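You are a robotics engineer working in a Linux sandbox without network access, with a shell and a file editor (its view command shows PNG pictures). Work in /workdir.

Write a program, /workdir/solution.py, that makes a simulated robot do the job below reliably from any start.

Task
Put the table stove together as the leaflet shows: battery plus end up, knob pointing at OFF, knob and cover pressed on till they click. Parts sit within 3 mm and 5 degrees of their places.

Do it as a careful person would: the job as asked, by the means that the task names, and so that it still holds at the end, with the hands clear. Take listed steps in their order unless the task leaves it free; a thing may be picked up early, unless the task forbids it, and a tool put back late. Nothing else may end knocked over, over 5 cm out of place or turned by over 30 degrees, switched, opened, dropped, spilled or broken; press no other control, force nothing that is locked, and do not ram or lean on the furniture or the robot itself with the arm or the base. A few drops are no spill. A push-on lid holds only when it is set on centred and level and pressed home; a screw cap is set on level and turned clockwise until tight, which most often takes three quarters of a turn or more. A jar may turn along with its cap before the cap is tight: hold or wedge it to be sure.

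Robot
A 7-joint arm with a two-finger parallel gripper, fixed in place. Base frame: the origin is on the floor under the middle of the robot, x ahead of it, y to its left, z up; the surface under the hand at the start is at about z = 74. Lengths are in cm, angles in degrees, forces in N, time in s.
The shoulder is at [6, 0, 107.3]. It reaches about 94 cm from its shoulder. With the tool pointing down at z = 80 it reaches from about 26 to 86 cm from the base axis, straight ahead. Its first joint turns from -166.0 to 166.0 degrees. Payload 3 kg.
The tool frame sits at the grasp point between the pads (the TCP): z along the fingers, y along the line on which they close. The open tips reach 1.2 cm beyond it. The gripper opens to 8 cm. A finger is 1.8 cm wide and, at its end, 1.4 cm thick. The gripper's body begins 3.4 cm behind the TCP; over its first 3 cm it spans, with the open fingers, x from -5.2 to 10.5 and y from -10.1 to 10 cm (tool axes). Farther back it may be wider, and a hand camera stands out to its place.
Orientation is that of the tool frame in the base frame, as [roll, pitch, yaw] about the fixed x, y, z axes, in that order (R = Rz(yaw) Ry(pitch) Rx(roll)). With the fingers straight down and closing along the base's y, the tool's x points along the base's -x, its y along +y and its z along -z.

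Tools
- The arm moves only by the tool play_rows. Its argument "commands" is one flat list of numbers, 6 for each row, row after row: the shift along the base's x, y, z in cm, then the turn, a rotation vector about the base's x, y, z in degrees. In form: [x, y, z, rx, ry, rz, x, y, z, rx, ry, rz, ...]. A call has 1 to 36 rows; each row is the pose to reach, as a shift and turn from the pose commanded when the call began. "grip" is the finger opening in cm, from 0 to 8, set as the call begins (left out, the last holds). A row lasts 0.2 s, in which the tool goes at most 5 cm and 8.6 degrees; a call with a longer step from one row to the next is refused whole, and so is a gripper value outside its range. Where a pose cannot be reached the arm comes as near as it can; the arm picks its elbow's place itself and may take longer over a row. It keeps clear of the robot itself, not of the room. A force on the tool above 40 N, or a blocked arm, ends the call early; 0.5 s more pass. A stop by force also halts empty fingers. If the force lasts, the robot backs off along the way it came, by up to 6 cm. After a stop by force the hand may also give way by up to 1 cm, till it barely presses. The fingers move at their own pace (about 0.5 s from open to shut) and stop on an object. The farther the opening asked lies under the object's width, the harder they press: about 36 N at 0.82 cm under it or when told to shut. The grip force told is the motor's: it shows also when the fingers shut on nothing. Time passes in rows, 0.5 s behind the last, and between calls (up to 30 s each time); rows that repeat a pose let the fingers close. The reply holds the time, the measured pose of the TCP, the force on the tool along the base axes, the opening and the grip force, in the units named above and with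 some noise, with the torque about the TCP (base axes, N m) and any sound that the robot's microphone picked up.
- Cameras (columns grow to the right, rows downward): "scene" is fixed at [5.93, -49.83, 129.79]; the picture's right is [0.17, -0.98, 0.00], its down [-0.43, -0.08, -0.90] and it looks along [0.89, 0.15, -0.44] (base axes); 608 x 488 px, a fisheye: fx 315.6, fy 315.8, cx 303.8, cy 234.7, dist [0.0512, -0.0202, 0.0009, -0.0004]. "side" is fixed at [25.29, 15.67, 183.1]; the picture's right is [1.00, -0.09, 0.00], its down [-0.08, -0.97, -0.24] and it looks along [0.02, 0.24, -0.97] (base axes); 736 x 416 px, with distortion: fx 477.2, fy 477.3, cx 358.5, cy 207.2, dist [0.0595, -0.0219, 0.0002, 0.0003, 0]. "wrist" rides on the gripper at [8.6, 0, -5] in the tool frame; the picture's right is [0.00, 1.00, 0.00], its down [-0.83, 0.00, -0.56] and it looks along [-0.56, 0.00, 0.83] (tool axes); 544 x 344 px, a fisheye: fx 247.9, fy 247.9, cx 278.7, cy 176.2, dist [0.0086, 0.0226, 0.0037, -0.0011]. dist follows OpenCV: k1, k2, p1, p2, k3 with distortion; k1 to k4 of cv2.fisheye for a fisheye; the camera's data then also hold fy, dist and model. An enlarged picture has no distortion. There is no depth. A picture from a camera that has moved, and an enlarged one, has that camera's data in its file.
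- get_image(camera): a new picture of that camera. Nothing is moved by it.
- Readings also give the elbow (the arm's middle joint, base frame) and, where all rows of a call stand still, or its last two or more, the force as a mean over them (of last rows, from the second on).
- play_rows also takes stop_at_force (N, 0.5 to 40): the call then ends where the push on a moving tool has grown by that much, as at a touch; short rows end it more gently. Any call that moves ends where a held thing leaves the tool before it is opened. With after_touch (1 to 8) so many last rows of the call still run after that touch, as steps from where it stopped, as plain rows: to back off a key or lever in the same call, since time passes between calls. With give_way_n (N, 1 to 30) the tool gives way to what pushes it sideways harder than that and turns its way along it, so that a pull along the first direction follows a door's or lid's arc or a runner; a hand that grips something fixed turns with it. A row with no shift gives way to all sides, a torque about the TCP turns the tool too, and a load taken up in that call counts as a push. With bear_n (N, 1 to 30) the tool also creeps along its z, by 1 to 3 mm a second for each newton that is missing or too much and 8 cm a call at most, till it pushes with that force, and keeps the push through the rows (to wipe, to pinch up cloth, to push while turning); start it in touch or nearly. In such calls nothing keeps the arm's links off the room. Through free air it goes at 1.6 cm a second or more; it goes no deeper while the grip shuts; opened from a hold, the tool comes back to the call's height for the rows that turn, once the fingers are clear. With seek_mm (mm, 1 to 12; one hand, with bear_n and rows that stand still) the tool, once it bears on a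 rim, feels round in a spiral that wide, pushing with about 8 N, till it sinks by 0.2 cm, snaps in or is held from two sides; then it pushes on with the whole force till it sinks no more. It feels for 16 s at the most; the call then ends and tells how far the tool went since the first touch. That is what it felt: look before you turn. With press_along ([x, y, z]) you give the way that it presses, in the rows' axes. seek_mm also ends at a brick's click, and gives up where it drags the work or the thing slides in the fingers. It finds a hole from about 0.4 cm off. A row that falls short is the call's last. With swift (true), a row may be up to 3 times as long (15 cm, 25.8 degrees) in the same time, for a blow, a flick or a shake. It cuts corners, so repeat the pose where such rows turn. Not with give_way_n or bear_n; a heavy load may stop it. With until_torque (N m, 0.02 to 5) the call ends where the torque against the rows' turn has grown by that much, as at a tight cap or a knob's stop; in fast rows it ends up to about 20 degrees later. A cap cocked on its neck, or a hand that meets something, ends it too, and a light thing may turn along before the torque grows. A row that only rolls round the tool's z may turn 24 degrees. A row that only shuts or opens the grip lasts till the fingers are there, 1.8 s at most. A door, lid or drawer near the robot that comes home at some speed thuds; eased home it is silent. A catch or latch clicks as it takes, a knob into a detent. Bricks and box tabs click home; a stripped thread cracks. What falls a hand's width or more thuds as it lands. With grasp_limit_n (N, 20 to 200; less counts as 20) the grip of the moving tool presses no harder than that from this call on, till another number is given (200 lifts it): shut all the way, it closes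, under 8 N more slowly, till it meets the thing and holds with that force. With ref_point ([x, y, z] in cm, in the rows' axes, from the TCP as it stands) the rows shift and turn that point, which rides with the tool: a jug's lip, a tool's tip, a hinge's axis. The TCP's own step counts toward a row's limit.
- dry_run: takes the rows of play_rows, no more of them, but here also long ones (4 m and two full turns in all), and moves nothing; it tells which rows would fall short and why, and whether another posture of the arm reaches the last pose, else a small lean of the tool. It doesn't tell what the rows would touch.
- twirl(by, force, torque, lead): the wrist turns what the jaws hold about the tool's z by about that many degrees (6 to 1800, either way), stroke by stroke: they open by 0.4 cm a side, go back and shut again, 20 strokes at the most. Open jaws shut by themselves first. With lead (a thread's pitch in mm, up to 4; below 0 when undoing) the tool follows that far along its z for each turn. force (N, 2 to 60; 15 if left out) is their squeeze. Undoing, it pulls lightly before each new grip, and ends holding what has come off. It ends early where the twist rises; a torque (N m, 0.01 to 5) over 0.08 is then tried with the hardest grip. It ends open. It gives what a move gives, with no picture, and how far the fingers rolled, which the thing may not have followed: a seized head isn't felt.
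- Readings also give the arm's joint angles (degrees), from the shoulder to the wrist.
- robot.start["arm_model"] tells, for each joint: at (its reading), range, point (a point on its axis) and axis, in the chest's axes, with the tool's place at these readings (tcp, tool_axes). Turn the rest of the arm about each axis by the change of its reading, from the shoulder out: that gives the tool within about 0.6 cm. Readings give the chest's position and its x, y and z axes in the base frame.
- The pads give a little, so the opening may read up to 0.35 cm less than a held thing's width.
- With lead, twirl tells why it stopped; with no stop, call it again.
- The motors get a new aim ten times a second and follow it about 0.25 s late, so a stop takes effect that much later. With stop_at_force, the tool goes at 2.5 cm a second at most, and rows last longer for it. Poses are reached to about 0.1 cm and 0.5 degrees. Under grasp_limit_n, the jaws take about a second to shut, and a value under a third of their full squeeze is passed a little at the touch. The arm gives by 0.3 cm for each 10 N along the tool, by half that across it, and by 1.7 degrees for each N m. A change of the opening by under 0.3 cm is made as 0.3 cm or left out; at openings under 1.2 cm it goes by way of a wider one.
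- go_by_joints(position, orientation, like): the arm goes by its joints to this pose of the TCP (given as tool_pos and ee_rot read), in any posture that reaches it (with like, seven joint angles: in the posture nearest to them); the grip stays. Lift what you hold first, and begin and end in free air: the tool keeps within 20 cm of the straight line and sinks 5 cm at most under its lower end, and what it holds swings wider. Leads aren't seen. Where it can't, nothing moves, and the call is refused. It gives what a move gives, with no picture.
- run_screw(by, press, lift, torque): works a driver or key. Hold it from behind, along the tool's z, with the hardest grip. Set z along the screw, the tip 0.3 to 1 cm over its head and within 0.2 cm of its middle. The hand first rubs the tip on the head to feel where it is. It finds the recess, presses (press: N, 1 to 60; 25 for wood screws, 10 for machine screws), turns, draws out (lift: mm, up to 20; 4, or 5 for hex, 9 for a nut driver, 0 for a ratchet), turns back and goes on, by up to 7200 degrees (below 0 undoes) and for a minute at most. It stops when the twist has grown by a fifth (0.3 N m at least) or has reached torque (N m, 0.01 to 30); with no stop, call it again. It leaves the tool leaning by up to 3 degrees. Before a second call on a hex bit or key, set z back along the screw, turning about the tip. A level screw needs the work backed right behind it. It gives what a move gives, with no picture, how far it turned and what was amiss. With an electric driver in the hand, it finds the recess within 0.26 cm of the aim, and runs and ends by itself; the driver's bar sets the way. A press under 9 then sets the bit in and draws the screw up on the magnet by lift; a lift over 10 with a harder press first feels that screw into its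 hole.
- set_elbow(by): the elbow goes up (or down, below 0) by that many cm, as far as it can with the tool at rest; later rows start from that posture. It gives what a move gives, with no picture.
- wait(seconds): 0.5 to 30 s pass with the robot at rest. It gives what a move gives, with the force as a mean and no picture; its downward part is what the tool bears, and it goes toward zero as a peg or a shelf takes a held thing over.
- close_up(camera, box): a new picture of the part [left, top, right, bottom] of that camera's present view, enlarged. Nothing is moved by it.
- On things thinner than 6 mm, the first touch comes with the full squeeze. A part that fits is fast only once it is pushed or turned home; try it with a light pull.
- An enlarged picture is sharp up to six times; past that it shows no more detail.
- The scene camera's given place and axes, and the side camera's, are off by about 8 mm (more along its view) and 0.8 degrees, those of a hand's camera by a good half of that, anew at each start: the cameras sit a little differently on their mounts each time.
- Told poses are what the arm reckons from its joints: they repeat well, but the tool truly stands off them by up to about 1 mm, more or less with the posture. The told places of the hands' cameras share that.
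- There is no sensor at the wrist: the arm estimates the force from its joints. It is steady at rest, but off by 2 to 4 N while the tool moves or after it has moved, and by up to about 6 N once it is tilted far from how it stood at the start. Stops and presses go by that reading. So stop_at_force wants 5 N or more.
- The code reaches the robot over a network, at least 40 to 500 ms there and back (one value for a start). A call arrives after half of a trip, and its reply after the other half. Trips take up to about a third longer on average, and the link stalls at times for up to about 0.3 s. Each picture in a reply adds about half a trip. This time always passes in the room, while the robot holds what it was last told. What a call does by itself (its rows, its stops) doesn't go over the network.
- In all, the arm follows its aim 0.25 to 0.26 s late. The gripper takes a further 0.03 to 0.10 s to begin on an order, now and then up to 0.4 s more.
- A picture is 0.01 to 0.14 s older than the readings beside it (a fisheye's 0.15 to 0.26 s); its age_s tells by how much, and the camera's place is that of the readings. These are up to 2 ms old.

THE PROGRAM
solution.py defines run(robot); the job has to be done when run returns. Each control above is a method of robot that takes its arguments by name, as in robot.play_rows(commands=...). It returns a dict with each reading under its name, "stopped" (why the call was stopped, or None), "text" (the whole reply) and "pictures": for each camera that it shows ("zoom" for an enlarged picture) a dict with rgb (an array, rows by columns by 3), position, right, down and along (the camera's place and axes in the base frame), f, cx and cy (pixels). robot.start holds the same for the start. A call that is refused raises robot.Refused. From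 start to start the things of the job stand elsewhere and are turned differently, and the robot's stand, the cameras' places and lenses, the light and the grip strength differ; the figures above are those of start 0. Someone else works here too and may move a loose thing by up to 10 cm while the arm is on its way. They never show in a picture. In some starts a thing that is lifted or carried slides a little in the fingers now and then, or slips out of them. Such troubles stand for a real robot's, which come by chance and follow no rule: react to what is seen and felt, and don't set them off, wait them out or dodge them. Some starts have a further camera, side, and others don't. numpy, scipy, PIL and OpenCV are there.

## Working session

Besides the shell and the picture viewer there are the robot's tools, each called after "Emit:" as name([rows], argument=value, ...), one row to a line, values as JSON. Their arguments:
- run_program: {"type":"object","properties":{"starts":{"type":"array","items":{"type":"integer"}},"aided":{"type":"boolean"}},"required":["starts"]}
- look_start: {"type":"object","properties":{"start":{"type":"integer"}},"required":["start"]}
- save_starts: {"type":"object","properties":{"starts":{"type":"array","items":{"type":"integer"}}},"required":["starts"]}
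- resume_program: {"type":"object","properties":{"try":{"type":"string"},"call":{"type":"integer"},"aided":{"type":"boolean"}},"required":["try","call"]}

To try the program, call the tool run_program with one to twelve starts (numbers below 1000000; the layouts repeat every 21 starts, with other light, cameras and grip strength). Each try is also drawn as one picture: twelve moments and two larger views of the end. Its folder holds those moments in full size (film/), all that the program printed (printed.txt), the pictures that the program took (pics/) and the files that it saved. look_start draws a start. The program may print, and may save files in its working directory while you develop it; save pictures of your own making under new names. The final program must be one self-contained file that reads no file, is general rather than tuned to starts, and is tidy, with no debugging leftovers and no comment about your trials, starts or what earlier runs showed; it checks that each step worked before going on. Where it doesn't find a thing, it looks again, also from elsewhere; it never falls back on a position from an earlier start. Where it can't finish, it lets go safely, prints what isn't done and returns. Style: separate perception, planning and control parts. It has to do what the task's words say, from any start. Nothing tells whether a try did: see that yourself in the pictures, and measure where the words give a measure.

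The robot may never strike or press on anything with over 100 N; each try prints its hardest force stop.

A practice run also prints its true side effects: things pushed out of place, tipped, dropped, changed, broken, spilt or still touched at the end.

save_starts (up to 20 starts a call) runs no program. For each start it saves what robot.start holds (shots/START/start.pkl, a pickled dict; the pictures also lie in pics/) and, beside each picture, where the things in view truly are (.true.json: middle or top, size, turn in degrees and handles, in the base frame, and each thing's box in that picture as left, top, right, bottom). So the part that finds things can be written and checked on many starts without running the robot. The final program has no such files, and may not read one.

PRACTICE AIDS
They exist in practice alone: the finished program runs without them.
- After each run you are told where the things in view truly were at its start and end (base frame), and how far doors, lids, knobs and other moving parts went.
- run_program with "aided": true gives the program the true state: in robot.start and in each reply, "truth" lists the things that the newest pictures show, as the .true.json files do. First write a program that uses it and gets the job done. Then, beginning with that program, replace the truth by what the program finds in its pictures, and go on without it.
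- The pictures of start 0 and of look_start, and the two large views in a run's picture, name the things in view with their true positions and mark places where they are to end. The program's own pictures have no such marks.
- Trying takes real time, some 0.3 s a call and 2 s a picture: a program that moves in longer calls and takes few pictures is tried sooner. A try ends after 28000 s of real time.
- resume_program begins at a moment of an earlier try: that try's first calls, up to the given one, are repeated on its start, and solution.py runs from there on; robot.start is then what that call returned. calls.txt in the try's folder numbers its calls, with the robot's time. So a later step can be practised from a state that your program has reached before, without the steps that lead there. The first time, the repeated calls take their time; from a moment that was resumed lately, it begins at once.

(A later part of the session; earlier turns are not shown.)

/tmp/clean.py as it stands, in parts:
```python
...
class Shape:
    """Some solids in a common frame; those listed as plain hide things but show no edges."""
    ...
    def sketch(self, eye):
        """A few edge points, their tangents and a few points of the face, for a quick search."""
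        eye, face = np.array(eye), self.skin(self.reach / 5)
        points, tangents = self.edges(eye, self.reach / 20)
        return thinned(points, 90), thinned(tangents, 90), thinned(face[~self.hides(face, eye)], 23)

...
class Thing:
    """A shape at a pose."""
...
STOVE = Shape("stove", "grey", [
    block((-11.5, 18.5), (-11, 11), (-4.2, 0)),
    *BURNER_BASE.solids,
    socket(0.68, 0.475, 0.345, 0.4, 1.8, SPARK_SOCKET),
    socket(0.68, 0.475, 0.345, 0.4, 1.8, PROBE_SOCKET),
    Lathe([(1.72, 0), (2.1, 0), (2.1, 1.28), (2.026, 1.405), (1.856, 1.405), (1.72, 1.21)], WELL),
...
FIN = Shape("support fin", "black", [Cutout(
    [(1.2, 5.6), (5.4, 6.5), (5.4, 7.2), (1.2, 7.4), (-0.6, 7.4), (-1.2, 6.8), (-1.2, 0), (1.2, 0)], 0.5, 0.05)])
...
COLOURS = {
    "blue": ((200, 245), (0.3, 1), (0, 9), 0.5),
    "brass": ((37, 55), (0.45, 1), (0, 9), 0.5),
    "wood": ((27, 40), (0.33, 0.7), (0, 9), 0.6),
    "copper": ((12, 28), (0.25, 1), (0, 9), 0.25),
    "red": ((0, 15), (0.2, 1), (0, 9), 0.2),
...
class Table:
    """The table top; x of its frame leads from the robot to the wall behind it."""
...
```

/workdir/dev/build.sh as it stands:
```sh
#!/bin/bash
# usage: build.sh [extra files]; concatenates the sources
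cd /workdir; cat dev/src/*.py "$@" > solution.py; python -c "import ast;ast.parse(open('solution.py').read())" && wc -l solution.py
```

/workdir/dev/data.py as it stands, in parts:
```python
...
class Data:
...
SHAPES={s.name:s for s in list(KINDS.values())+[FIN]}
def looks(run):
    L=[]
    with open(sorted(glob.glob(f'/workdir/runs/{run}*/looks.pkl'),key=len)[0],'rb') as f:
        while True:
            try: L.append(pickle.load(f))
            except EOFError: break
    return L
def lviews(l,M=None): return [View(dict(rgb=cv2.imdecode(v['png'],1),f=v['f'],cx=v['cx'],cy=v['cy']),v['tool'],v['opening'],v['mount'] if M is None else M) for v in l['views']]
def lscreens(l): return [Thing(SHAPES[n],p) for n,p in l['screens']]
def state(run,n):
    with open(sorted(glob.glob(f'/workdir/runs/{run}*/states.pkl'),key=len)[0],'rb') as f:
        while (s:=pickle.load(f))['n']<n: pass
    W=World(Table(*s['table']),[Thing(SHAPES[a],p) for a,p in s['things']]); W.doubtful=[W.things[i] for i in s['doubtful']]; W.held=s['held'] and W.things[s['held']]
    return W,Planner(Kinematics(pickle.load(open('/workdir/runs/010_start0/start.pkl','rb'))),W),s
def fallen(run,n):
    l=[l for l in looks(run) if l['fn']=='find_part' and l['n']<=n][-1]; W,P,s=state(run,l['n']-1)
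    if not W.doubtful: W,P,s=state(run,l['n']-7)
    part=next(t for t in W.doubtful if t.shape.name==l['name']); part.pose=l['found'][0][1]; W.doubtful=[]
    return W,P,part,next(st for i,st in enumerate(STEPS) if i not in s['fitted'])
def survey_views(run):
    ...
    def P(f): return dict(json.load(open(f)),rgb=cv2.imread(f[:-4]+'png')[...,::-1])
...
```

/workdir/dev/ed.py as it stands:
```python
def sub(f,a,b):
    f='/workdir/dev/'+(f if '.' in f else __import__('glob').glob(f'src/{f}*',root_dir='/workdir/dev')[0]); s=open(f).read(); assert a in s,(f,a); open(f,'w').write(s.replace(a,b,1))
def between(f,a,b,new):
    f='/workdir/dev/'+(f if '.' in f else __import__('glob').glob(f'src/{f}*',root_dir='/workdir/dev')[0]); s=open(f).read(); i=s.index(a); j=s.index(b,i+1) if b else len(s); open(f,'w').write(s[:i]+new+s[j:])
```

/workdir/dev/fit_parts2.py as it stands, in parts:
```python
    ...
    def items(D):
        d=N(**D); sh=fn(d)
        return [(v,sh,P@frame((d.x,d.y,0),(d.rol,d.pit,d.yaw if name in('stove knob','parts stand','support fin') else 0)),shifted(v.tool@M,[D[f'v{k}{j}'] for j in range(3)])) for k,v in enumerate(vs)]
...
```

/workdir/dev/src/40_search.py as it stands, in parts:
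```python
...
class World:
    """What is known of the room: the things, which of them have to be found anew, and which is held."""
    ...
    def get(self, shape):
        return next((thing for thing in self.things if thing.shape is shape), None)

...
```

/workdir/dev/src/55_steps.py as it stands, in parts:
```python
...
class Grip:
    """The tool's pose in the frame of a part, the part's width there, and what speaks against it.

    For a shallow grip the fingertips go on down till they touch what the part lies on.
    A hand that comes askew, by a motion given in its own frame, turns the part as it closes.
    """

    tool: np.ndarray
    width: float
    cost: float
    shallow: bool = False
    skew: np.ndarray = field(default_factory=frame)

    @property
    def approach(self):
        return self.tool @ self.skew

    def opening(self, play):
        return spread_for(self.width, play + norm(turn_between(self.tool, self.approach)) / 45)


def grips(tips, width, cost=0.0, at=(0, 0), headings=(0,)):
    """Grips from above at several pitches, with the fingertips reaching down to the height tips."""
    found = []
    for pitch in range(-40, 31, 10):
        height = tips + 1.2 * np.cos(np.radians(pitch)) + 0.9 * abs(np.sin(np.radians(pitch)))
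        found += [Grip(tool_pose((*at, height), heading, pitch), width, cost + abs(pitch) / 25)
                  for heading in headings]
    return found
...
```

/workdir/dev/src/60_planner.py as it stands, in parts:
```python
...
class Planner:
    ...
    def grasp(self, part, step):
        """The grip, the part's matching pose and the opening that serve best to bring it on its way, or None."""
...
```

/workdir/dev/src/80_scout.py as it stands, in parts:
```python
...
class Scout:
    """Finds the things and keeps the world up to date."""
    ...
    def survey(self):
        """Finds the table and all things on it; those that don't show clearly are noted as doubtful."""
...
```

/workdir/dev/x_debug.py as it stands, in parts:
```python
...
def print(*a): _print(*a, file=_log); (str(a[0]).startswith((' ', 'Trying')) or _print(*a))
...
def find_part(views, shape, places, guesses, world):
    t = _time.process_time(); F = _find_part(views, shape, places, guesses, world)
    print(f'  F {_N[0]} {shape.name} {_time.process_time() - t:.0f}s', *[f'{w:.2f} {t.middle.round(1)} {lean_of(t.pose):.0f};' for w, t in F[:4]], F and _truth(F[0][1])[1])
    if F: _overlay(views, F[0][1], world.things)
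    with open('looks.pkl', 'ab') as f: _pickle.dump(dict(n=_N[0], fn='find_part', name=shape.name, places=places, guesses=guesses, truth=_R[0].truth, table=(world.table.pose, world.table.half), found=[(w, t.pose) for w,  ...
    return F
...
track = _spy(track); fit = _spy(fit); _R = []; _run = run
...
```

```bash
cd /workdir && dmesg 2>/dev/null | grep -i -E "oom|killed" | tail -5; for d in runs/051_*; do echo -n "$d: "; tail -1 $d/trace.txt | cut -c1-50; done; cat dev/src/30*.py dev/src/40*.py
```

```text
runs/051_start101:   L 37 survey stove 0.79 [0. 0. 0.] [-0. -0. -0.] 
runs/051_start102:   L 38 survey stove 0.83 [ 0.   -0.01 -0.02] [ 0. 
runs/051_start103:   L 41 survey stove 0.78 [0.01 0.01 0.  ] [-0. -0.
runs/051_start104:   L 33 survey stove 0.82 [ 0.01  0.01 -0.01] [-0. 
runs/051_start92:   L 35 survey stove 0.82 [ 0.  0. -0.] [-0. -0. -0
runs/051_start93:   L 37 survey stove 0.85 [ 0.   -0.   -0.01] [-0. 
runs/051_start94:   L 55 survey stove 0.83 [ 0.02 -0.01 -0.01] [-0. 
runs/051_start95:   L 45 survey stove 0.80 [ 0.    0.01 -0.01] [-0. 
runs/051_start96:   L 39 survey stove 0.84 [ 0.01  0.01 -0.01] [-0. 
runs/051_start97:   L 41 survey stove 0.80 [ 0.01  0.01 -0.01] [-0.1
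runs/051_start98:   L 39 survey stove 0.82 [0.01 0.01 0.  ] [-0.  0.
runs/051_start99:   L 37 survey stove 0.82 [ 0.01 -0.02 -0.02] [-0. 
# ======================================================================================
# Perception, part 1: pictures and the fitting of shapes to their edges
# ======================================================================================


def sample(image, pixels):
    """Bilinear look-up at an array of pixel positions."""
    flat = pixels.reshape(-1, 2).astype(np.float32)
    padded = np.pad(flat, ((0, -len(flat) % 1024), (0, 0))).reshape(-1, 1024, 2)
    if not len(flat):
        return np.zeros(pixels.shape[:-1] + image.shape[2:], image.dtype)
    values = cv2.remap(image, padded, None, cv2.INTER_LINEAR)
    return values.reshape(-1, *image.shape[2:])[:len(flat)].reshape(pixels.shape[:-1] + image.shape[2:])


class View:
    """A distortion-free picture with the state of the hand that took it."""

    def __init__(self, picture, tool, opening, mount):
        self.bytes = np.asarray(picture["rgb"], np.uint8)[..., :3]
        self.focal = float(picture["f"])
        self.centre = np.float32([picture["cx"], picture["cy"]]) - 0.5
        self.size = np.array(self.bytes.shape[1::-1])
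        self.tool, self.opening = tool, opening
        self.tints, self.outlines, self.fresh = None, {}, (None, None)
        self.set_mount(mount)

    def set_mount(self, mount):
        self.pose = self.tool @ mount
        self.eye = self.pose[:3, 3]
        self.from_base = inverse(self.pose)

    def flatten(self, points):
        """Pixels of points given in the camera's frame."""
        return points[..., :2] / np.maximum(points[..., 2:], 1e-3) * self.focal + self.centre

    def pixels(self, points):
        return self.flatten(apply(self.from_base, points))

    def within(self, pixels, margin=4):
        return ((pixels >= margin) & (pixels <= self.size - 1 - margin)).all(-1)

    def on_level(self, pixels, height):
        """Where the rays through pixels meet a level plane."""
        flat = (np.asarray(pixels, float) - self.centre) / self.focal
        rays = flat @ self.pose[:3, :2].T + self.pose[:3, 2]
        return self.eye + rays * (height - self.eye[2]) / np.minimum(rays[..., 2:], -1e-3)

    @cached_property
    def rgb(self):
        return cv2.GaussianBlur(self.bytes.astype(np.float32), (0, 0), 0.8)

    @cached_property
    def slopes(self):
        """The colour gradients in linear light, and for each pixel the gradient that counts as faint."""
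        light = cv2.GaussianBlur((self.bytes / np.float32(255) + 0.05) ** 2.4, (0, 0), 0.8)
        across = cv2.Sobel(light, cv2.CV_32F, 1, 0, scale=255 / 8)
        down = cv2.Sobel(light, cv2.CV_32F, 0, 1, scale=255 / 8)
        gain = 2.4 * light.mean(2) ** (1.4 / 2.4)
        grain = np.median((norm(across, axis=2) / gain)[::4, ::4])
        return across, down, np.float32(gain * (0.25 + 1.2 * grain + 0.006 * self.rgb.mean(2)))

    @cached_property
    def directions(self):
        """For each pixel the doubled angle of its edge, as a vector that fades with the edge."""
        across, down, faint = self.slopes
        xx, yy, xy = (across * across).sum(2), (down * down).sum(2), (across * down).sum(2)
        return np.dstack([xx - yy, 2 * xy]) / (xx + yy + (2 * faint) ** 2)[..., None]

    @cached_property
    def hand(self):
        return Thing(hand_shape(round(self.opening, 2)), self.tool)

    def sees(self, points, screens):
        """Which points lie in the picture and are hidden by none of the things in screens."""
        seen = self.within(self.pixels(points))
        for screen in screens:
            seen[seen] = ~screen.hides(points[seen], self.eye)
        return seen

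    def scale(self, point):
        """Pixels for each cm at a point."""
        return self.focal / max(apply(self.from_base, point)[2], 1.0)

    def normals(self, points, tangents):
        """The unit normals, in the picture, of edges through these points."""
        return unit(self.pixels(points + 0.01 * tangents) - self.pixels(points))[:, ::-1] * (1, -1)


def doubled(normals):
    """Vectors with twice the angle, as in View.directions."""
    across, down = normals[..., 0], normals[..., 1]
    return np.stack([across * across - down * down, 2 * across * down], -1)


class Sighting:
    """The edges of a thing that one view should show, and their matches in the picture."""

    def __init__(self, view, thing, screens):
        step = min(5 / view.scale(thing.middle), thing.shape.reach / 12)
        points, tangents = thing.shape.edges(apply(inverse(thing.pose), view.eye), step)
        seen = view.sees(apply(thing.pose, points), screens)
        self.view, self.points, self.tangents = view, points[seen], tangents[seen]
        self.share = seen.sum() / max(len(seen), 1)
        self.dark_inside = isinstance(thing.shape.solids[0], Cutout)

    def outline(self, pose):
        """Pixels and unit normals of the edge points."""
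        points = apply(pose, self.points)
        return self.view.pixels(points), self.view.normals(points, self.tangents @ pose[:3, :3].T)

    def match(self, pose, reach):
        """Looks for up to three edges of the picture within reach pixels of each edge point."""
        pixels, self.normals = self.outline(pose)
        steps = np.arange(-reach - 1, reach + 2)
        nx, ny = self.normals.T[:, :, None, None]
        line = pixels[:, None] + self.normals[:, None] * steps[:, None]
        beside = self.normals[:, None, ::-1] * (1.5, -1.5)
        band = np.stack([line - beside, line, line + beside])
        across, down, faint = (sample(image, band).mean(0) for image in self.view.slopes)
        rise = across * nx + down * ny
        size = norm(np.minimum(rise, 0) if self.dark_inside else rise, axis=2)
        square = size > 2 * norm(across * ny - down * nx, axis=2)
        strength = (size / np.maximum(faint, 1e-3) * square * self.view.within(line))[:, 1:-1]
        before, here, after = size[:, :-2], size[:, 1:-1], size[:, 2:]
        strength = strength * (here >= before) * (here > after) * (strength > 1)
        offsets = steps[1:-1] + 0.5 * (after - before) / np.maximum(2 * here - before - after, 1e-6)
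        best = np.argsort(-strength, axis=1)[:, :3]
        strength = np.take_along_axis(strength, best, 1)
        self.trust = strength / (strength + 2) * np.minimum(1, 5 * strength / (strength[:, :1] + 1e-6)) ** 2
        offsets = np.take_along_axis(offsets, best, 1) * (strength > 0)
        self.targets = (pixels * self.normals).sum(1, keepdims=True) + offsets

    def places(self, pose):
        """Where the edge points lie along their normals."""
        return (self.view.flatten(apply(self.view.from_base @ pose, self.points)) * self.normals).sum(1)

    def pulls(self, pose, slack):
        """For each edge point the way to its likely match, in pixels, and a weight."""
        gaps = self.targets - self.places(pose)[:, None]
        odds = self.trust * np.exp(-0.5 * (gaps / slack) ** 2)
        total = odds.sum(1)
        return (odds * gaps).sum(1) / (total + 1e-9), total / (total + 0.25)


def adjust(sightings, poses_of, spread, reaches=(8, 3)):
    """Finds the small numbers, each known to about its spread, that lay the shapes on their edges.

    poses_of(numbers) gives the pose of each sighting's shape. Returns the numbers.
    """
    spread = np.asarray(spread, float)
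    numbers = np.zeros(len(spread))
    for reach in reaches:
        poses = poses_of(numbers)
        for sighting, pose in zip(sightings, poses):
            sighting.match(pose, reach)
        trials = [poses] + [poses_of(numbers + change) for change in np.diag(spread) * 1e-3]
        places = np.array([np.concatenate([s.places(p) for s, p in zip(sightings, t)]) for t in trials])
        effect = (places[1:] - places[0]) * 1e3
        for slack in np.geomspace(reach / 2, reach / 5, 6):
            pulls = [s.pulls(p, slack) for s, p in zip(sightings, poses_of(numbers))]
            gaps, weights = (np.concatenate(part) for part in zip(*pulls))
            weighted = effect * weights / (4 * slack) ** 2
            step = np.linalg.solve(weighted @ effect.T + np.eye(len(spread)), weighted @ gaps - numbers / spread)
            numbers = numbers + step * spread
    return numbers


# ======================================================================================
# Perception, part 2: finding the table and the things on it
# ======================================================================================

# Ranges of hue, saturation and value, with the table top taken as white, and how much of a
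# thing of that colour is sure to show it.
COLOURS = {
    "blue": ((200, 245), (0.3, 1), (0, 9), 0.5),
    "brass": ((37, 55), (0.45, 1), (0, 9), 0.5),
    "wood": ((27, 40), (0.33, 0.7), (0, 9), 0.6),
    "copper": ((12, 28), (0.25, 1), (0, 9), 0.25),
    "red": ((0, 15), (0.2, 1), (0, 9), 0.2),
    "black": ((0, 360), (0, 0.25), (0, 0.52), 0.6),
    "grey": ((0, 360), (0, 0.15), (0.2, 0.9), 0.6),
    "white": ((0, 360), (0, 0.25), (0.5, 9), 0.6),
}
ON_A_SURFACE = (0.5, 0.5, 0.02, 0.05, 0.05, 4)
VIEW_PLAY = 0.06  # cm by which views from different postures of the arm disagree


class Table:
    """The table top; x of its frame leads from the robot to the wall behind it."""

    def __init__(self, pose, half):
        self.pose, self.half = pose, np.array(half)
        self.rim = Thing(Shape("table", "white", [block(*np.outer(half, (-1, 1)), (-3, 0))]), pose)

    def inset(self, points):
        """How far points lie inside the edges, seen from above."""
        return (self.half - abs(apply(inverse(self.pose), points)[..., :2])).min(-1)

    def places(self, step, margin=0.0):
        return apply(self.pose, lattice(*(span(half - margin, step) for half in self.half), [0]))


def find_table(views, centre):
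    """Finds the four straight edges at which the light top ends, in the plane of the top."""
    step, steps = 0.5, span(125, 0.5)
    ground = lattice(steps, steps, [0])
    rise, count = np.zeros((len(ground), 2)), np.full(len(ground), 0.5)
    for view in views:
        pixels = view.pixels(ground + (*centre[:2], TABLE))
        light = np.log(sample(view.rgb, pixels).mean(1) + 5).reshape(len(steps), -1)
        slope, seen = np.stack(np.gradient(light), -1).reshape(-1, 2), view.within(pixels, 8)
        rise[seen] += (slope / (norm(slope, axis=1, keepdims=True) + 0.03))[seen]
        count += seen
    ground, rise, offsets = ground[count > 1, :2], (rise / count[:, None])[count > 1], span(180, step)

    def sides(angle, least, most):
        way, width = heading_vector(angle)[:2], offsets - offsets[:, None]
        profile = np.bincount(np.rint((ground @ way - offsets[0]) / step).astype(int), rise @ way, len(offsets))
        profile = np.convolve(profile, (1, 2, 1), "same")
        gain = (profile[:, None] - profile) * (width > least) * (width < most)
        return gain.max(), offsets[list(np.unravel_index(gain.argmax(), gain.shape))]

    ahead = bearing(sum(view.pose[:3, 2] for view in views))
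    angle = max(ahead + span(50, 0.5), key=lambda trial: sides(trial, 50, 90)[0])
    ends = np.array([sides(angle, 50, 90)[1], sides(angle + 90, 100, 180)[1]])
    pose = frame((*centre[:2], TABLE), Z * angle) @ frame((*ends.mean(1), 0))
    return Table(pose, np.ptp(ends, axis=1) / 2)


def lies_over(base, points):
    corners, inner = base.shape.solids[0].corners, apply(inverse(base.pose), points)
    return ((inner > corners.min(0)) & (inner < corners.max(0)))[..., :2].all(-1)


class Relief:
    """The height of the tallest of some things within a margin of each place."""

    def __init__(self, things, margin):
        heights = np.full((400, 400), TABLE, np.float32)
        for thing in things:
            skin = thing.skin(0.6)
            np.maximum.at(heights, self.cells(skin), skin[:, 2])
        self.heights = cv2.dilate(heights, cv2.getStructuringElement(cv2.MORPH_ELLIPSE, (2 * margin + 1,) * 2))

    @staticmethod
    def cells(points):
        return tuple(np.clip(np.rint(points[:, :2]).astype(int) + 200, 0, 399).T)

    def at(self, points):
        return self.heights[self.cells(points)]


@dataclass
class World:
    """What is known of the room: the things, which of them have to be found anew, and which is held."""

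    table: Table = None
    things: list = field(default_factory=list)
    doubtful: list = field(default_factory=list)
    held: Thing = None

    def get(self, shape):
        return next((thing for thing in self.things if thing.shape is shape), None)

    def without(self, *things):
        return [thing for thing in self.things if thing not in things]

    def riders(self, base):
        """The parts that stand on or in the stove or the stand."""
        parts = [thing for thing in self.things if thing.shape in TIPS and thing is not self.held]
        return [part for part in parts if base.shape in (STAND, STOVE) and lies_over(base, part.pose[:3, 3])]

    def move(self, thing, pose):
        """Notes a new pose for a thing, and for the parts that ride on it."""
        change = pose @ inverse(thing.pose)
        for other in [*self.riders(thing), thing]:
            other.pose = change @ other.pose

    def doubt(self, thing):
        if thing not in self.doubtful:
            self.doubtful.append(thing)

    def lose(self):
        """Notes that the held part has fallen to somewhere below, and returns it."""
        part, self.held = self.held, None
        part.pose = raised(part.pose, self.supported([part.middle])[0, 2] - part.skin(1.0)[:, 2].min())
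        self.doubt(part)
        return part

    def certain(self, *others):
        """A copy without the doubtful things, the others, and whatever rides on these."""
        gone = [*self.doubtful, *others]
        return World(self.table, self.without(*gone, *(part for base in gone for part in self.riders(base))))

    def supported(self, places):
        """The places, lifted onto the stand's board or the stove's plate where these lie."""
        places = np.array(places, float)
        places[:, 2] = TABLE
        for thing in self.things:
            if thing.shape in (STAND, STOVE):
                places[lies_over(thing, places), 2] = TABLE + (BOARD if thing.shape is STAND else PLATE)
< truncated lines 315-358 >
...ys how free it is along and about axes.

    Each view may be off by about play. Returns the thing's likeness.
    """
    axes = frame(thing.pose[:3, 3]) if axes is None else axes
    rest = inverse(axes) @ thing.pose
    sightings = sightings_of(views, thing, screens)
    if not sightings:
        return 0.0

    def pose_of(numbers):
        return axes @ frame(numbers[:3], numbers[3:6]) @ rest

    def poses_of(numbers):
        pose, errors = pose_of(numbers), numbers[6:].reshape(-1, 2)
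        return [shifted(pose, sighting.view.pose[:3, :2] @ error) for sighting, error in zip(sightings, errors)]

    thing.pose = pose_of(adjust(sightings, poses_of, [*spread, *[play] * 2 * len(sightings)], reaches))
    return likeness_of(sightings, thing.pose)


def best_pose(sightings, poses, step):
    """Of many poses, about step apart, the one at which the edges are most like the pictures'."""
    unlikeness = np.zeros(len(poses))
    for sighting in sightings:
        view, points, tangents = sighting.view, thinned(sighting.points, 150), thinned(sighting.tangents, 150)
        directions = cv2.GaussianBlur(view.directions, (0, 0), 0.4 * step * view.scale(poses[0, :3, 3]))
        in_camera = np.float32(view.from_base @ poses).transpose(0, 2, 1)
        here, there = (view.flatten(np.float32(ends) @ in_camera[:, :3, :3] + in_camera[:, 3:, :3])
                       for ends in (points, points + 0.05 * tangents))
        unlikeness += (sample(directions, here) * doubled(unit(there - here))).sum((1, 2))
    return poses[unlikeness.argmin()]


def track(views, thing, screens, reach, axes=None):
    """Like fit, for a thing that may be off by as much as reach along and about the axes."""
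    axes = frame(thing.pose[:3, 3]) if axes is None else axes
    sightings = sightings_of(views, thing, screens)
    if not sightings:
        return 0.0
    per_cm = np.repeat([1, np.degrees(1 / thing.shape.reach)], 3)
    step = next(step for step in np.geomspace(0.06, 3, 60) if np.prod(2 * (reach // (per_cm * step)) + 1) < 8000)
    moves = lattice(*(np.arange(-count, count + 1) for count in reach // (per_cm * step))) * per_cm * step
    poses = axes @ np.array([frame(move[:3], move[3:]) for move in moves]) @ inverse(axes) @ thing.pose
    scale, expected = sightings[0].view.scale(thing.middle), thing.pose
    results = []
    for start, first_reach in ((expected, 0.1), (best_pose(sightings, poses, step), step)):
        thing.pose = start
        reaches = (int(first_reach * scale) + 3, 4, 2)
        results.append((fit(views, thing, screens, np.multiply(reach, 0.3), reaches, axes), thing.pose))
    likeness, thing.pose = results[int(results[1][0] > results[0][0] + 0.02)]
    if is_round(thing.shape):
        thing.pose = thing.pose @ frame(turn=-Z * turn_between(np.eye(4), inverse(expected) @ thing.pose))
    return likeness


def colour_share(views, thing, world):
    """The largest share of the thing's surface that one of the views shows in its colour."""
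    skin, shares = thing.skin(round(thing.shape.reach / 8, 2)), [0.0]
    for view in views:
        seen = skin[view.sees(skin, [thing, view.hand, *world.without(thing)])]
        if len(seen) > 0.1 * len(skin):
            shares.append(sample(tinted(view, thing.shape.colour, world), view.pixels(seen)).mean())
    return max(shares)


def sweep(view, shape, rests, places, step, directions, mask):
    """Slides the shape's outline over the places; yields the best (likeness, pose) of each patch."""
    blur = 0.45 * step * view.scale(places.mean(0))
    directions = cv2.GaussianBlur(directions, (0, 0), blur) * np.float32(np.hypot(1, blur / 1.8))
    patches = np.floor(places[:, :2] / (24 * step)) @ (1, 1000)
    for patch in np.unique(patches):
        some, best = places[patches == patch], (0.0, None)
        centre, in_camera = some.mean(0), apply(view.from_base, some).astype(np.float32)[:, None]

        def look_up(image, points, which=slice(None)):
            return sample(image, view.flatten(in_camera[which] + np.float32(points @ view.pose[:3, :3])))

        for rest in rests:
            eye = apply(inverse(rest), view.eye - centre)
            grain = 2.0 ** np.round(np.log2(norm(eye) / 8))
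            points, tangents, face = shape.sketch(tuple(np.round(eye / grain) * grain + 0.01))
            tint = np.minimum(look_up(mask, apply(rest, face)).mean(1) / COLOURS[shape.colour][3], 1)
            likely = tint > 0.4
            if likely.any():
                points = apply(rest, points)
                wanted = doubled(view.normals(centre + points, tangents @ rest[:3, :3].T)).ravel() / len(points)
                likeness = look_up(directions, points, likely).reshape(likely.sum(), -1) @ wanted * tint[likely]
                if likeness.max() > best[0]:
                    best = likeness.max(), shifted(rest, some[likely][likeness.argmax()])
        if best[0] > 0.1:
            yield best


def spun(shape, rest, step, middle=0.0, reach=180.0):
    """The resting pose turned about the vertical in steps that move its outline by about step."""
    return [frame(turn=Z * (middle + turn)) @ rest for turn in span(reach, np.degrees(step / shape.reach))]


def fresh_directions(view, world):
    """The view's edge directions, faded where the known things or the table's rim account for them."""
    known = tuple(world.things)
    if view.fresh[0] != known:
        expected = np.zeros_like(view.directions)
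        for thing in [*known, *([world.table.rim] if world.table else [])]:
            if thing not in view.outlines:
                sightings = sightings_of([view], thing, world.without(thing))
                view.outlines[thing] = [sighting.outline(thing.pose) for sighting in sightings]
            radius = int(3.5 + 0.08 * min(view.scale(thing.middle), 60))
            for pixels, normals in view.outlines[thing]:
                for pixel, direction in zip(np.rint(pixels).astype(int).tolist(), doubled(normals).tolist()):
                    cv2.circle(expected, pixel, radius, direction, -1)
        agreement = (expected * unit(view.directions)).sum(2, keepdims=True).clip(0, 1)
        view.fresh = known, view.directions * np.float32(1 - 0.8 * agreement)
    return view.fresh[1]


def propose(view, shape, rests, places, step, world):
    """Yields (likeness, pose) for the most promising of the resting poses at the places."""
    middles = places + Z * apply(rests[0], shape.middle)[2]
    pixels, mask = view.pixels(middles), tinted(view, shape.colour, world)
    likely = view.within(pixels)
    if likely.any():
        size = (int(2 * shape.reach * view.scale(middles[likely].mean(0))) + 1,) * 2
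        directions = fresh_directions(view, world)
        signs = cv2.blur(np.dstack([mask, norm(directions, axis=2) > 0.4]), size)
        likely[likely] = sample(signs, pixels[likely]).min(1) > 0.015
        likely[likely] = view.sees(middles[likely], [t for t in world.things if t.shape in (LEAFLET, STOVE)])
    if likely.any():
        yield from sweep(view, shape, rests, places[likely], step, directions, mask)


def fresh_likeness(sighting, thing, world):
    """A thing's likeness to the edges that nothing known accounts for, in a view that may be slightly off."""
    pixels, normals = sighting.outline(thing.pose)
    scale = sighting.view.scale(thing.middle)
    errors = lattice(*[np.arange(-7, 8) * max(0.5 * VIEW_PLAY, 1 / scale)] * 2)
    errors = errors[norm(errors, axis=1) < 4 * VIEW_PLAY]
    shown = sample(fresh_directions(sighting.view, world), pixels + errors[:, None] * scale)
    return ((shown * doubled(normals)).sum(2).mean(1) * (1 - (norm(errors, axis=1) / (8 * VIEW_PLAY)) ** 2)).max()


def credit(views, thing, world):
    """Its fresh likeness, less if one view speaks against the thing, if it is hidden, or if it lacks its colour."""
    sightings = sightings_of(views, thing, world.things)
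    if not sightings:
        return 0.0
    likenesses = np.array([fresh_likeness(sighting, thing, world) for sighting in sightings])
    shares, tint = np.array([sighting.share for sighting in sightings]), colour_share(views, thing, world)
    likeness = 0.6 * np.average(likenesses, weights=shares) + 0.4 * likenesses[shares > 0.45 * shares.max()].min()
    return likeness * min(1.0, 1.8 * shares.max()) * min(1.0, tint / COLOURS[thing.shape.colour][3])


def footing(part, world):
    """How credible it is that a part rests so: most if its weight acts between the points where it touches."""
    skin, props = part.skin(0.3), [thing.skin(0.6) for thing in world.things if thing.shape is not LEAFLET]
    gaps = KDTree(np.vstack(props)).query(skin, distance_upper_bound=1)[0]
    touches = skin[(gaps < 0.55) | (skin[:, 2] < TABLE + 0.35)] - apply(part.pose, WEIGHTS[part.shape])
    if not len(touches):
        return 0.6 if skin[:, 2].min() < TABLE + 1 or gaps.min() < 1 else 0.3
    return 0.93 if (touches @ circle(1, 0, 0.4)[1].T).max(0).min() > -0.4 else 0.75


def best_first(entries):
    return sorted(entries, key=lambda entry: -entry[0])


def hunt(views, shape, rests, places, step, world, tries=12):
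    """Looks for a shape that rests at one of the places. Returns (credit, thing), best first."""
    tried, found = [], []
    for _, pose in best_first(entry for view in views for entry in propose(view, shape, rests, places, step, world)):
        if len(tried) < tries and not any(abs(pose - other).max() < 1.5 * step for other in tried):
            tried.append(pose)
            thing, first = Thing(shape, pose), int(step * max(12, min(v.scale(pose[:3, 3]) for v in views))) + 2
            fit(views, thing, world.things, (step, step) + ON_A_SURFACE[2:], (first, 3, 2), play=VIEW_PLAY / 2)
            found.append((credit(views, thing, world), thing))
    return best_first(found)


def settle(views, shape, pose, world):
    """Fits a part freely to views from several sides. Returns (credit, thing)."""
    thing = Thing(shape, pose)
    for reach in (0.5, 0.2):
        first = int(reach * min(view.scale(thing.middle) for view in views)) + 2
        spread, reaches = np.repeat([reach, 20 * reach], 3), (first, first // 2 + 1, 2)
        fit(views, thing, world.things, spread, reaches, frame(thing.middle), VIEW_PLAY / 2)
    sunk = TABLE - thing.skin(0.45)[:, 2].min()
    thing.pose = raised(thing.pose, max(sunk, 0))
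    return credit(views, thing, world) * (sunk < 0.4) * footing(thing, world), thing


def attitudes(shape, count=120):
    """Groups of poses, centred on the origin, that together point a shape in every direction."""
    leans = np.degrees(np.arccos(np.linspace(1, -1, count)))
    tips = [frame(turn=heading_vector(137.5 * i) * lean) @ frame(-shape.middle) for i, lean in enumerate(leans)]
    spins = [0] if is_round(shape) else range(0, 360, 12)
    return [[frame(turn=Z * spin) @ tip for tip in tips[first:first + 12] for spin in spins]
            for first in range(0, count, 12)]


def hunt_leaning(views, shape, places, world):
    """Like hunt, for a part that may lie at any angle and on other things."""
    step, found = shape.reach / 11, []
    places = places[np.unique(np.floor(places[:, :2] / step), axis=0, return_index=True)[1]]
    places = world.supported(places) + Z * (1 + shape.reach / 4)
    proposals = [(*entry, view) for view in views for rests in attitudes(shape)
                 for entry in propose(view, shape, rests, places, step, world)]
    for _, pose, view in best_first(proposals)[:20]:
        thing = Thing(shape, pose)
        ray = unit(thing.middle - view.eye)
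        other = min(views, key=lambda other: unit(thing.middle - other.eye) @ ray)
        sighting = Sighting(other, thing, [])
        if len(sighting.points):
            pose = best_pose([sighting], np.array([shifted(pose, ray * way) for way in span(6, step / 2)]), step)
        found.append(settle(views, shape, pose, world))
    return found


def is_battery_reversed(views, battery, world):
    """Whether the red of its jacket reaches the end taken for plus."""
    def redness(height):
        points = apply(battery.pose, circle(1.66, height, 0.2)[0])
        return np.concatenate([[0.0]] + [
            sample(tinted(view, "red", world), view.pixels(points[view.sees(points, [battery, *world.things])]))
            for view in views]).mean()

    return redness(5.2) > redness(0.8) + 0.1


def is_cover_reversed(views, cover):
    """Whether the end taken for its top is dark within the rim, as the open end is, or the other is not."""
    votes = 0.0
    for view in views:
        facing = unit(view.eye - cover.middle) @ cover.pose[:3, 2]
        rim, inside = (sample(view.rgb, view.pixels(apply(cover.pose, circle(radius, 2.85 * (facing > 0), 0.15)[0])))
                       for radius in (2.38, 1.85))
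        darkness = np.log((0.38 * np.median(rim) + 1) / (np.percentile(inside, 30) + 1))
        votes += facing * np.clip(darkness, -1, 1) * (abs(facing) > 0.3)
    return votes > 0.3


def propped(thing):
    """The poses that a lying thing takes if one of its sides rests on something."""
    bottom = thing.skin(0.45)[:, 2].min()
    for axis in circle(1, 0, 0.78)[1]:
        pose = frame(thing.middle, axis * 17) @ shifted(thing.pose, -thing.middle)
        yield raised(pose, bottom - apply(pose, thing.shape.hull)[:, 2].min())


def pierces(part, world):
    """Whether a part would reach into another thing; of one that may stand in a hole only the core counts."""
    points = part.skin(0.45) + Z * 0.3
    if lean_of(part.pose) < 25:
        points = part.middle[None][part.contains(part.middle[None])]
    return any(thing.contains(points).sum() > 0.04 * len(points) for thing in world.things)


def find_part(views, shape, places, guesses, world):
    """Looks for a part that may have fallen, near the guessed poses or at one of the places."""
    def ranked(entries):
        return best_first((worth * (0.6 if pierces(thing, world) else 1), thing) for worth, thing in entries)

    step, flat = 0.25, []
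    for tip in TIPS[shape]:
        rest = resting(shape, tip)
        rests = [rest] if is_round(shape) and norm(tip) % 180 == 0 else spun(shape, rest, 1.5 * step)
        flat = best_first(flat + hunt(views, shape, rests, world.supported(places), step, world, 5))
    guesses = [*guesses, *(thing.pose for _, thing in flat[:3]), *(propped(flat[0][1]) if flat else ())]
    found = ranked(flat + [settle(views, shape, pose, world) for pose in guesses])
    if not found or found[0][0] < (0.75 if shape is FIN else 0.58):
        found = best_first(found + ranked(hunt_leaning(views, shape, places, world)))
    for _, thing in found[:3]:
        if shape is BATTERY and is_battery_reversed(views, thing, world):
            thing.pose = thing.pose @ frame(Z * 6.0, X * 180)
        if shape is COVER and is_cover_reversed(views, thing):
            thing.pose = settle(views, shape, thing.pose @ frame(Z * 2.7, X * 180), world)[1].pose
    return found
```

```bash
cd /workdir/dev && sed -n 145,192p src/40_search.py; cat > t_mem.py <<'E'
from data import *
import resource,tracemalloc
def mem(tag): print(tag, resource.getrusage(0).ru_maxrss//1024, [x>>20 for x in tracemalloc.get_traced_memory()], round(time.process_time()),flush=True); tracemalloc.reset_peak()
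wide,sharp,l=survey_views('049_start87'); W0,P,s=state('049_start87',0); del l
print(wide[0].bytes.shape,sharp[0].bytes.shape); tracemalloc.start(); mem('loaded')
W=World(); S=Scout(None,None,Planner(P.kinematics,W),W); S.panorama=lambda r:(wide,sharp,W0.get(STOVE))
e=S.enter
def enter(v,shape,*a):
    mem('before '+shape.name); return e(v,shape,*a)
S.enter=enter; S.survey(); mem('end')
for k,v in vars(sharp[3]).items():
    vs=v if isinstance(v,(tuple,list)) else list(v.values()) if isinstance(v,dict) else [v]
    print(k,[(x.shape,str(x.dtype)) for x in vs if isinstance(x,np.ndarray) and x.size>1000])
for t in W.things: print(t.shape.name, round(min(norm(t.middle-o.middle) for o in W0.things if o.shape is t.shape),3),end='; ')
E
python t_mem.py
```

```text
def tinted(view, colour, world):
    """A mask of the pixels that have one of the COLOURS; in very dark ones a tinge counts for little."""
    if view.tints is None:
        ground = view.on_level(lattice(*(np.linspace(0, size, 24) for size in view.size)), TABLE)
        ground = ground[world.table.inset(ground) > 0] if world.table else ground[:0]
        bare = ground[view.sees(ground, [view.hand, *world.things])]
        if len(bare) > 10:
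            white = np.percentile(sample(view.rgb, view.pixels(bare)), 60, axis=0)
        else:
            white = np.percentile(view.rgb[::8, ::8], 85, axis=(0, 1))
        view.tints = cv2.cvtColor(view.rgb / np.float32(white + 1), cv2.COLOR_RGB2HSV)
        view.tints[..., 1] *= np.minimum(view.tints[..., 2] / 0.4, 1)
    low, high = np.array(COLOURS[colour][:3], float).T
    return cv2.inRange(view.tints, low, high).astype(np.float32) / 255


def sightings_of(views, thing, screens):
    near = [view for view in views
            if view.within(view.pixels(thing.middle), -thing.shape.reach * view.scale(thing.middle))]
    sightings = [Sighting(view, thing, [view.hand, *screens]) for view in near]
    return [sighting for sighting in sightings if len(sighting.points) > 12]


def likeness_of(sightings, pose):
    """How well an outline follows the pictures' edge directions, from about 0 (not at all) to 1."""
    outlines = [(sighting.view, *sighting.outline(pose)) for sighting in sightings]
    agreement = [sample(view.directions, pixels) * doubled(normals) for view, pixels, normals in outlines]
    return np.vstack(agreement).sum(1).mean()


def fit(views, thing, screens, spread=ON_A_SURFACE, reaches=(8, 3, 2), axes=None, play=1e-4):
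    """Moves the thing onto its edges in the views; spread says how free it is along and about axes.

    Each view may be off by about play. Returns the thing's likeness.
    """
    axes = frame(thing.pose[:3, 3]) if axes is None else axes
    rest = inverse(axes) @ thing.pose
    sightings = sightings_of(views, thing, screens)
    if not sightings:
        return 0.0

    def pose_of(numbers):
        return axes @ frame(numbers[:3], numbers[3:6]) @ rest

    def poses_of(numbers):
        pose, errors = pose_of(numbers), numbers[6:].reshape(-1, 2)
(544, 544, 3) (544, 544, 3)
loaded 206 [0, 0] 1
before parts stand 386 [217, 254] 3
before leaflet 394 [252, 259] 17
before drip pan 439 [258, 296] 24
before flame ring 546 [354, 392] 31
before battery 551 [354, 393] 34
before centre cap 551 [354, 393] 36
before battery cover 551 [354, 393] 40
before knob 552 [355, 394] 45
before burner head 552 [358, 397] 66
before flame probe 552 [359, 398] 72
before igniter 552 [359, 398] 74
end 552 [356, 385] 80
bytes [((544, 544, 3), 'uint8')]
focal []
centre []
size []
tool []
opening []
tints [((544, 544, 3), 'float32')]
outlines []
fresh [((544, 544, 2), 'float32')]
pose []
eye []
from_base []
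hand []
rgb [((544, 544, 3), 'float32')]
slopes [((544, 544, 3), 'float32'), ((544, 544, 3), 'float32'), ((544, 544), 'float32')]
directions [((544, 544, 2), 'float32')]
stove 0.0; parts stand 0.75; support fin 0.66; support fin 0.702; support fin 0.747; support fin 0.795; leaflet 1.575; drip pan 0.95; flame ring 0.427; battery 0.829; centre cap 1.137; battery cover 0.97; knob 0.745; burner head 0.407; flame probe 0.842; igniter 0.879; 
```

```bash
cd /workdir/dev && cp -r src /workdir/tmp/src_049 && grep -n "\.rgb\|\.tints\|\.fresh\|\.slopes" src/*.py | cut -c1-170 && python - <<'E'
from ed import *
sub('30','''    @cached_property
    def rgb(self):''','''    @property
    def rgb(self):''')
between('30','''    @cached_property
    def slopes(self):''','''    @cached_property
    def directions''','''    @property
    @lru_cache(maxsize=6)
    def slopes(self):
        """The colour gradients in linear light, and for each pixel the gradient that counts as faint.

        They take much memory, so they are kept for a few views only.
        """
        light = cv2.GaussianBlur(cv2.LUT(self.bytes, LINEAR_LIGHT), (0, 0), 0.8)
        across = cv2.Sobel(light, cv2.CV_32F, 1, 0, scale=255 / 8)
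        down = cv2.Sobel(light, cv2.CV_32F, 0, 1, scale=255 / 8)
        gain = 2.4 * cv2.transform(light, GREY) ** (1.4 / 2.4)
        grain = np.median(norm(across[::4, ::4], axis=2) / gain[::4, ::4])
        return across, down, np.float32(gain * (0.25 + 1.2 * grain + 0.006 * cv2.transform(self.rgb, GREY)))

''')
sub('30','''

def sample(image, pixels):''','''
LINEAR_LIGHT = np.float32((np.arange(256) / 255 + 0.05) ** 2.4)
GREY = np.full((1, 3), 1 / 3)


def sample(image, pixels):''')
sub('30','self.bytes = np.asarray(picture["rgb"], np.uint8)[..., :3]','self.bytes = np.ascontiguousarray(np.asarray(picture["rgb"], np.uint8)[..., :3])')
sub('40','''        view.tints = cv2.cvtColor(view.rgb / np.float32(white + 1), cv2.COLOR_RGB2HSV)
        view.tints[..., 1] *= np.minimum(view.tints[..., 2] / 0.4, 1)
    low, high = np.array(COLOURS[colour][:3], float).T
    return cv2.inRange(view.tints, low, high).astype(np.float32) / 255
''','''        shades = cv2.cvtColor(view.rgb / np.float32(white + 1), cv2.COLOR_RGB2HSV)
        shades[..., 1] *= np.minimum(shades[..., 2] / 0.4, 1)
        view.tints = {name: np.packbits(cv2.inRange(shades, *np.array(ranges[:3], float).T), axis=1)
                      for name, ranges in COLOURS.items()}
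    return np.float32(np.unpackbits(view.tints[colour], axis=1, count=view.size[0]))
''')
sub('40','''        view.fresh = known, view.directions * np.float32(1 - 0.8 * agreement)
    return view.fresh[1]''','''        view.fresh = known, np.rint(250 - 200 * agreement).astype(np.uint8).repeat(2, axis=2)
    return view.directions * (view.fresh[1] / np.float32(250))''')
E
sed -i "s/resource.getrusage(0).ru_maxrss\/\/1024,/resource.getrusage(0).ru_maxrss\/\/1024, [l.split()[1] for l in open('\/proc\/self\/status') if 'RssAnon' in l],/" t_mem.py; python t_mem.py | grep -v '\[\]$'
```

```text
src/30_vision.py:25:        self.tints, self.outlines, self.fresh = None, {}, (None, None)
src/30_vision.py:61:        return across, down, np.float32(gain * (0.25 + 1.2 * grain + 0.006 * self.rgb.mean(2)))
src/30_vision.py:66:        across, down, faint = self.slopes
src/30_vision.py:120:        across, down, faint = (sample(image, band).mean(0) for image in self.view.slopes)
src/40_search.py:43:        light = np.log(sample(view.rgb, pixels).mean(1) + 5).reshape(len(steps), -1)
src/40_search.py:149:    if view.tints is None:
src/40_search.py:154:            white = np.percentile(sample(view.rgb, view.pixels(bare)), 60, axis=0)
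src/40_search.py:156:            white = np.percentile(view.rgb[::8, ::8], 85, axis=(0, 1))
src/40_search.py:157:        view.tints = cv2.cvtColor(view.rgb / np.float32(white + 1), cv2.COLOR_RGB2HSV)
src/40_search.py:158:        view.tints[..., 1] *= np.minimum(view.tints[..., 2] / 0.4, 1)
src/40_search.py:160:    return cv2.inRange(view.tints, low, high).astype(np.float32) / 255
src/40_search.py:280:    if view.fresh[0] != known:
src/40_search.py:291:        view.fresh = known, view.directions * np.float32(1 - 0.8 * agreement)
src/40_search.py:292:    return view.fresh[1]
src/40_search.py:412:        rim, inside = (sample(view.rgb, view.pixels(apply(cover.pose, circle(radius, 2.85 * (facing > 0), 0.15)[0])))
src/80_scout.py:64:                turns, everywhere = spun(STOVE, UPRIGHT, 0.6), np.ones_like(view.rgb[..., 0])
(544, 544, 3) (544, 544, 3)
loaded 207 ['149836'] [0, 0] 1
before parts stand 254 ['171556'] [84, 121] 3
before leaflet 254 ['181848'] [90, 109] 18
before drip pan 263 ['195280'] [96, 134] 26
before flame ring 288 ['216756'] [112, 150] 33
before battery 292 ['220428'] [112, 151] 37
before centre cap 292 ['220620'] [112, 151] 39
before battery cover 292 ['198976'] [112, 151] 43
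before knob 296 ['206096'] [113, 152] 49
before burner head 296 ['206272'] [116, 155] 71
before flame probe 298 ['248492'] [117, 156] 78
before igniter 303 ['213580'] [117, 156] 80
end 303 ['226624'] [114, 145] 87
bytes [((544, 544, 3), 'uint8')]
tints [((544, 68), 'uint8'), ((544, 68), 'uint8'), ((544, 68), 'uint8'), ((544, 68), 'uint8'), ((544, 68), 'uint8'), ((544, 68), 'uint8'), ((544, 68), 'uint8'), ((544, 68), 'uint8')]
fresh [((544, 544, 2), 'uint8')]
directions [((544, 544, 2), 'float32')]
stove 0.0; parts stand 0.75; support fin 0.66; support fin 0.702; support fin 0.747; support fin 0.795; leaflet 1.575; drip pan 0.95; flame ring 0.427; battery 0.829; centre cap 1.137; battery cover 0.97; knob 0.745; burner head 0.407; flame probe 0.842; igniter 0.879; 
```

```bash
cd /workdir/dev && cat > t_mem2.py <<'E'
from data import *
import resource,tracemalloc
def mem(tag): print(tag, [x>>20 for x in tracemalloc.get_traced_memory()], Shape.sketch.cache_info().currsize, round(time.process_time()),flush=True); tracemalloc.reset_peak()
L=looks('048_start85'); F=[l for l in L if l['fn']=='find_part' and l['name']=='support fin'][:6]; T=[l for l in L if l['fn']=='track'][:6]; del L
W,P,part,step=fallen('048_start85',471)
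tracemalloc.start(); mem('start')
for l in T:
    t=Thing(SHAPES[l['name']],l['before']); r=track(lviews(l),t,lscreens(l),*l['args']); mem(f"track {l['name']} {r:.3f} {l['r']:.3f}")
for l in F:
    f=find_part(lviews(l),FIN,l['places'],l['guesses'],World(Table(*l['table']),lscreens(l))); mem(f"find {f[0][0]:.3f} {l['found'][0][0]:.3f}")
P.grasp(part,step); mem('grasp')
E
python t_mem2.py
```

```text
start [0, 0] 0 1
track igniter 0.788 0.788 [11, 61] 0 1
track igniter 0.785 0.785 [22, 50] 0 1
track igniter 0.785 0.785 [33, 78] 0 1
track igniter 0.644 0.644 [44, 94] 0 2
track igniter 0.644 0.644 [55, 83] 0 2
track igniter 0.644 0.644 [66, 111] 0 2
find 0.823 0.823 [75, 89] 1325 24
find 0.891 0.891 [79, 97] 1679 32
find 0.979 0.979 [83, 101] 1960 50
find 0.953 0.953 [83, 104] 2101 56
find 0.980 0.980 [84, 105] 2131 75
find 0.954 0.954 [85, 105] 2327 81
grasp [86, 91] 2327 165
```

```bash
cd /workdir && rm -rf runs/051_* && awk 'length>120{print FILENAME": "FNR}' dev/src/*.py; dev/build.sh dev/x_debug.py dev/x_opt.py; (nohup sh -c 'for i in $(seq 400); do free -m | awk "NR==2{print \$3}"; sleep 10; done' > tmp/mem.log 2>&1 &)
```

```text
2578 solution.py
```

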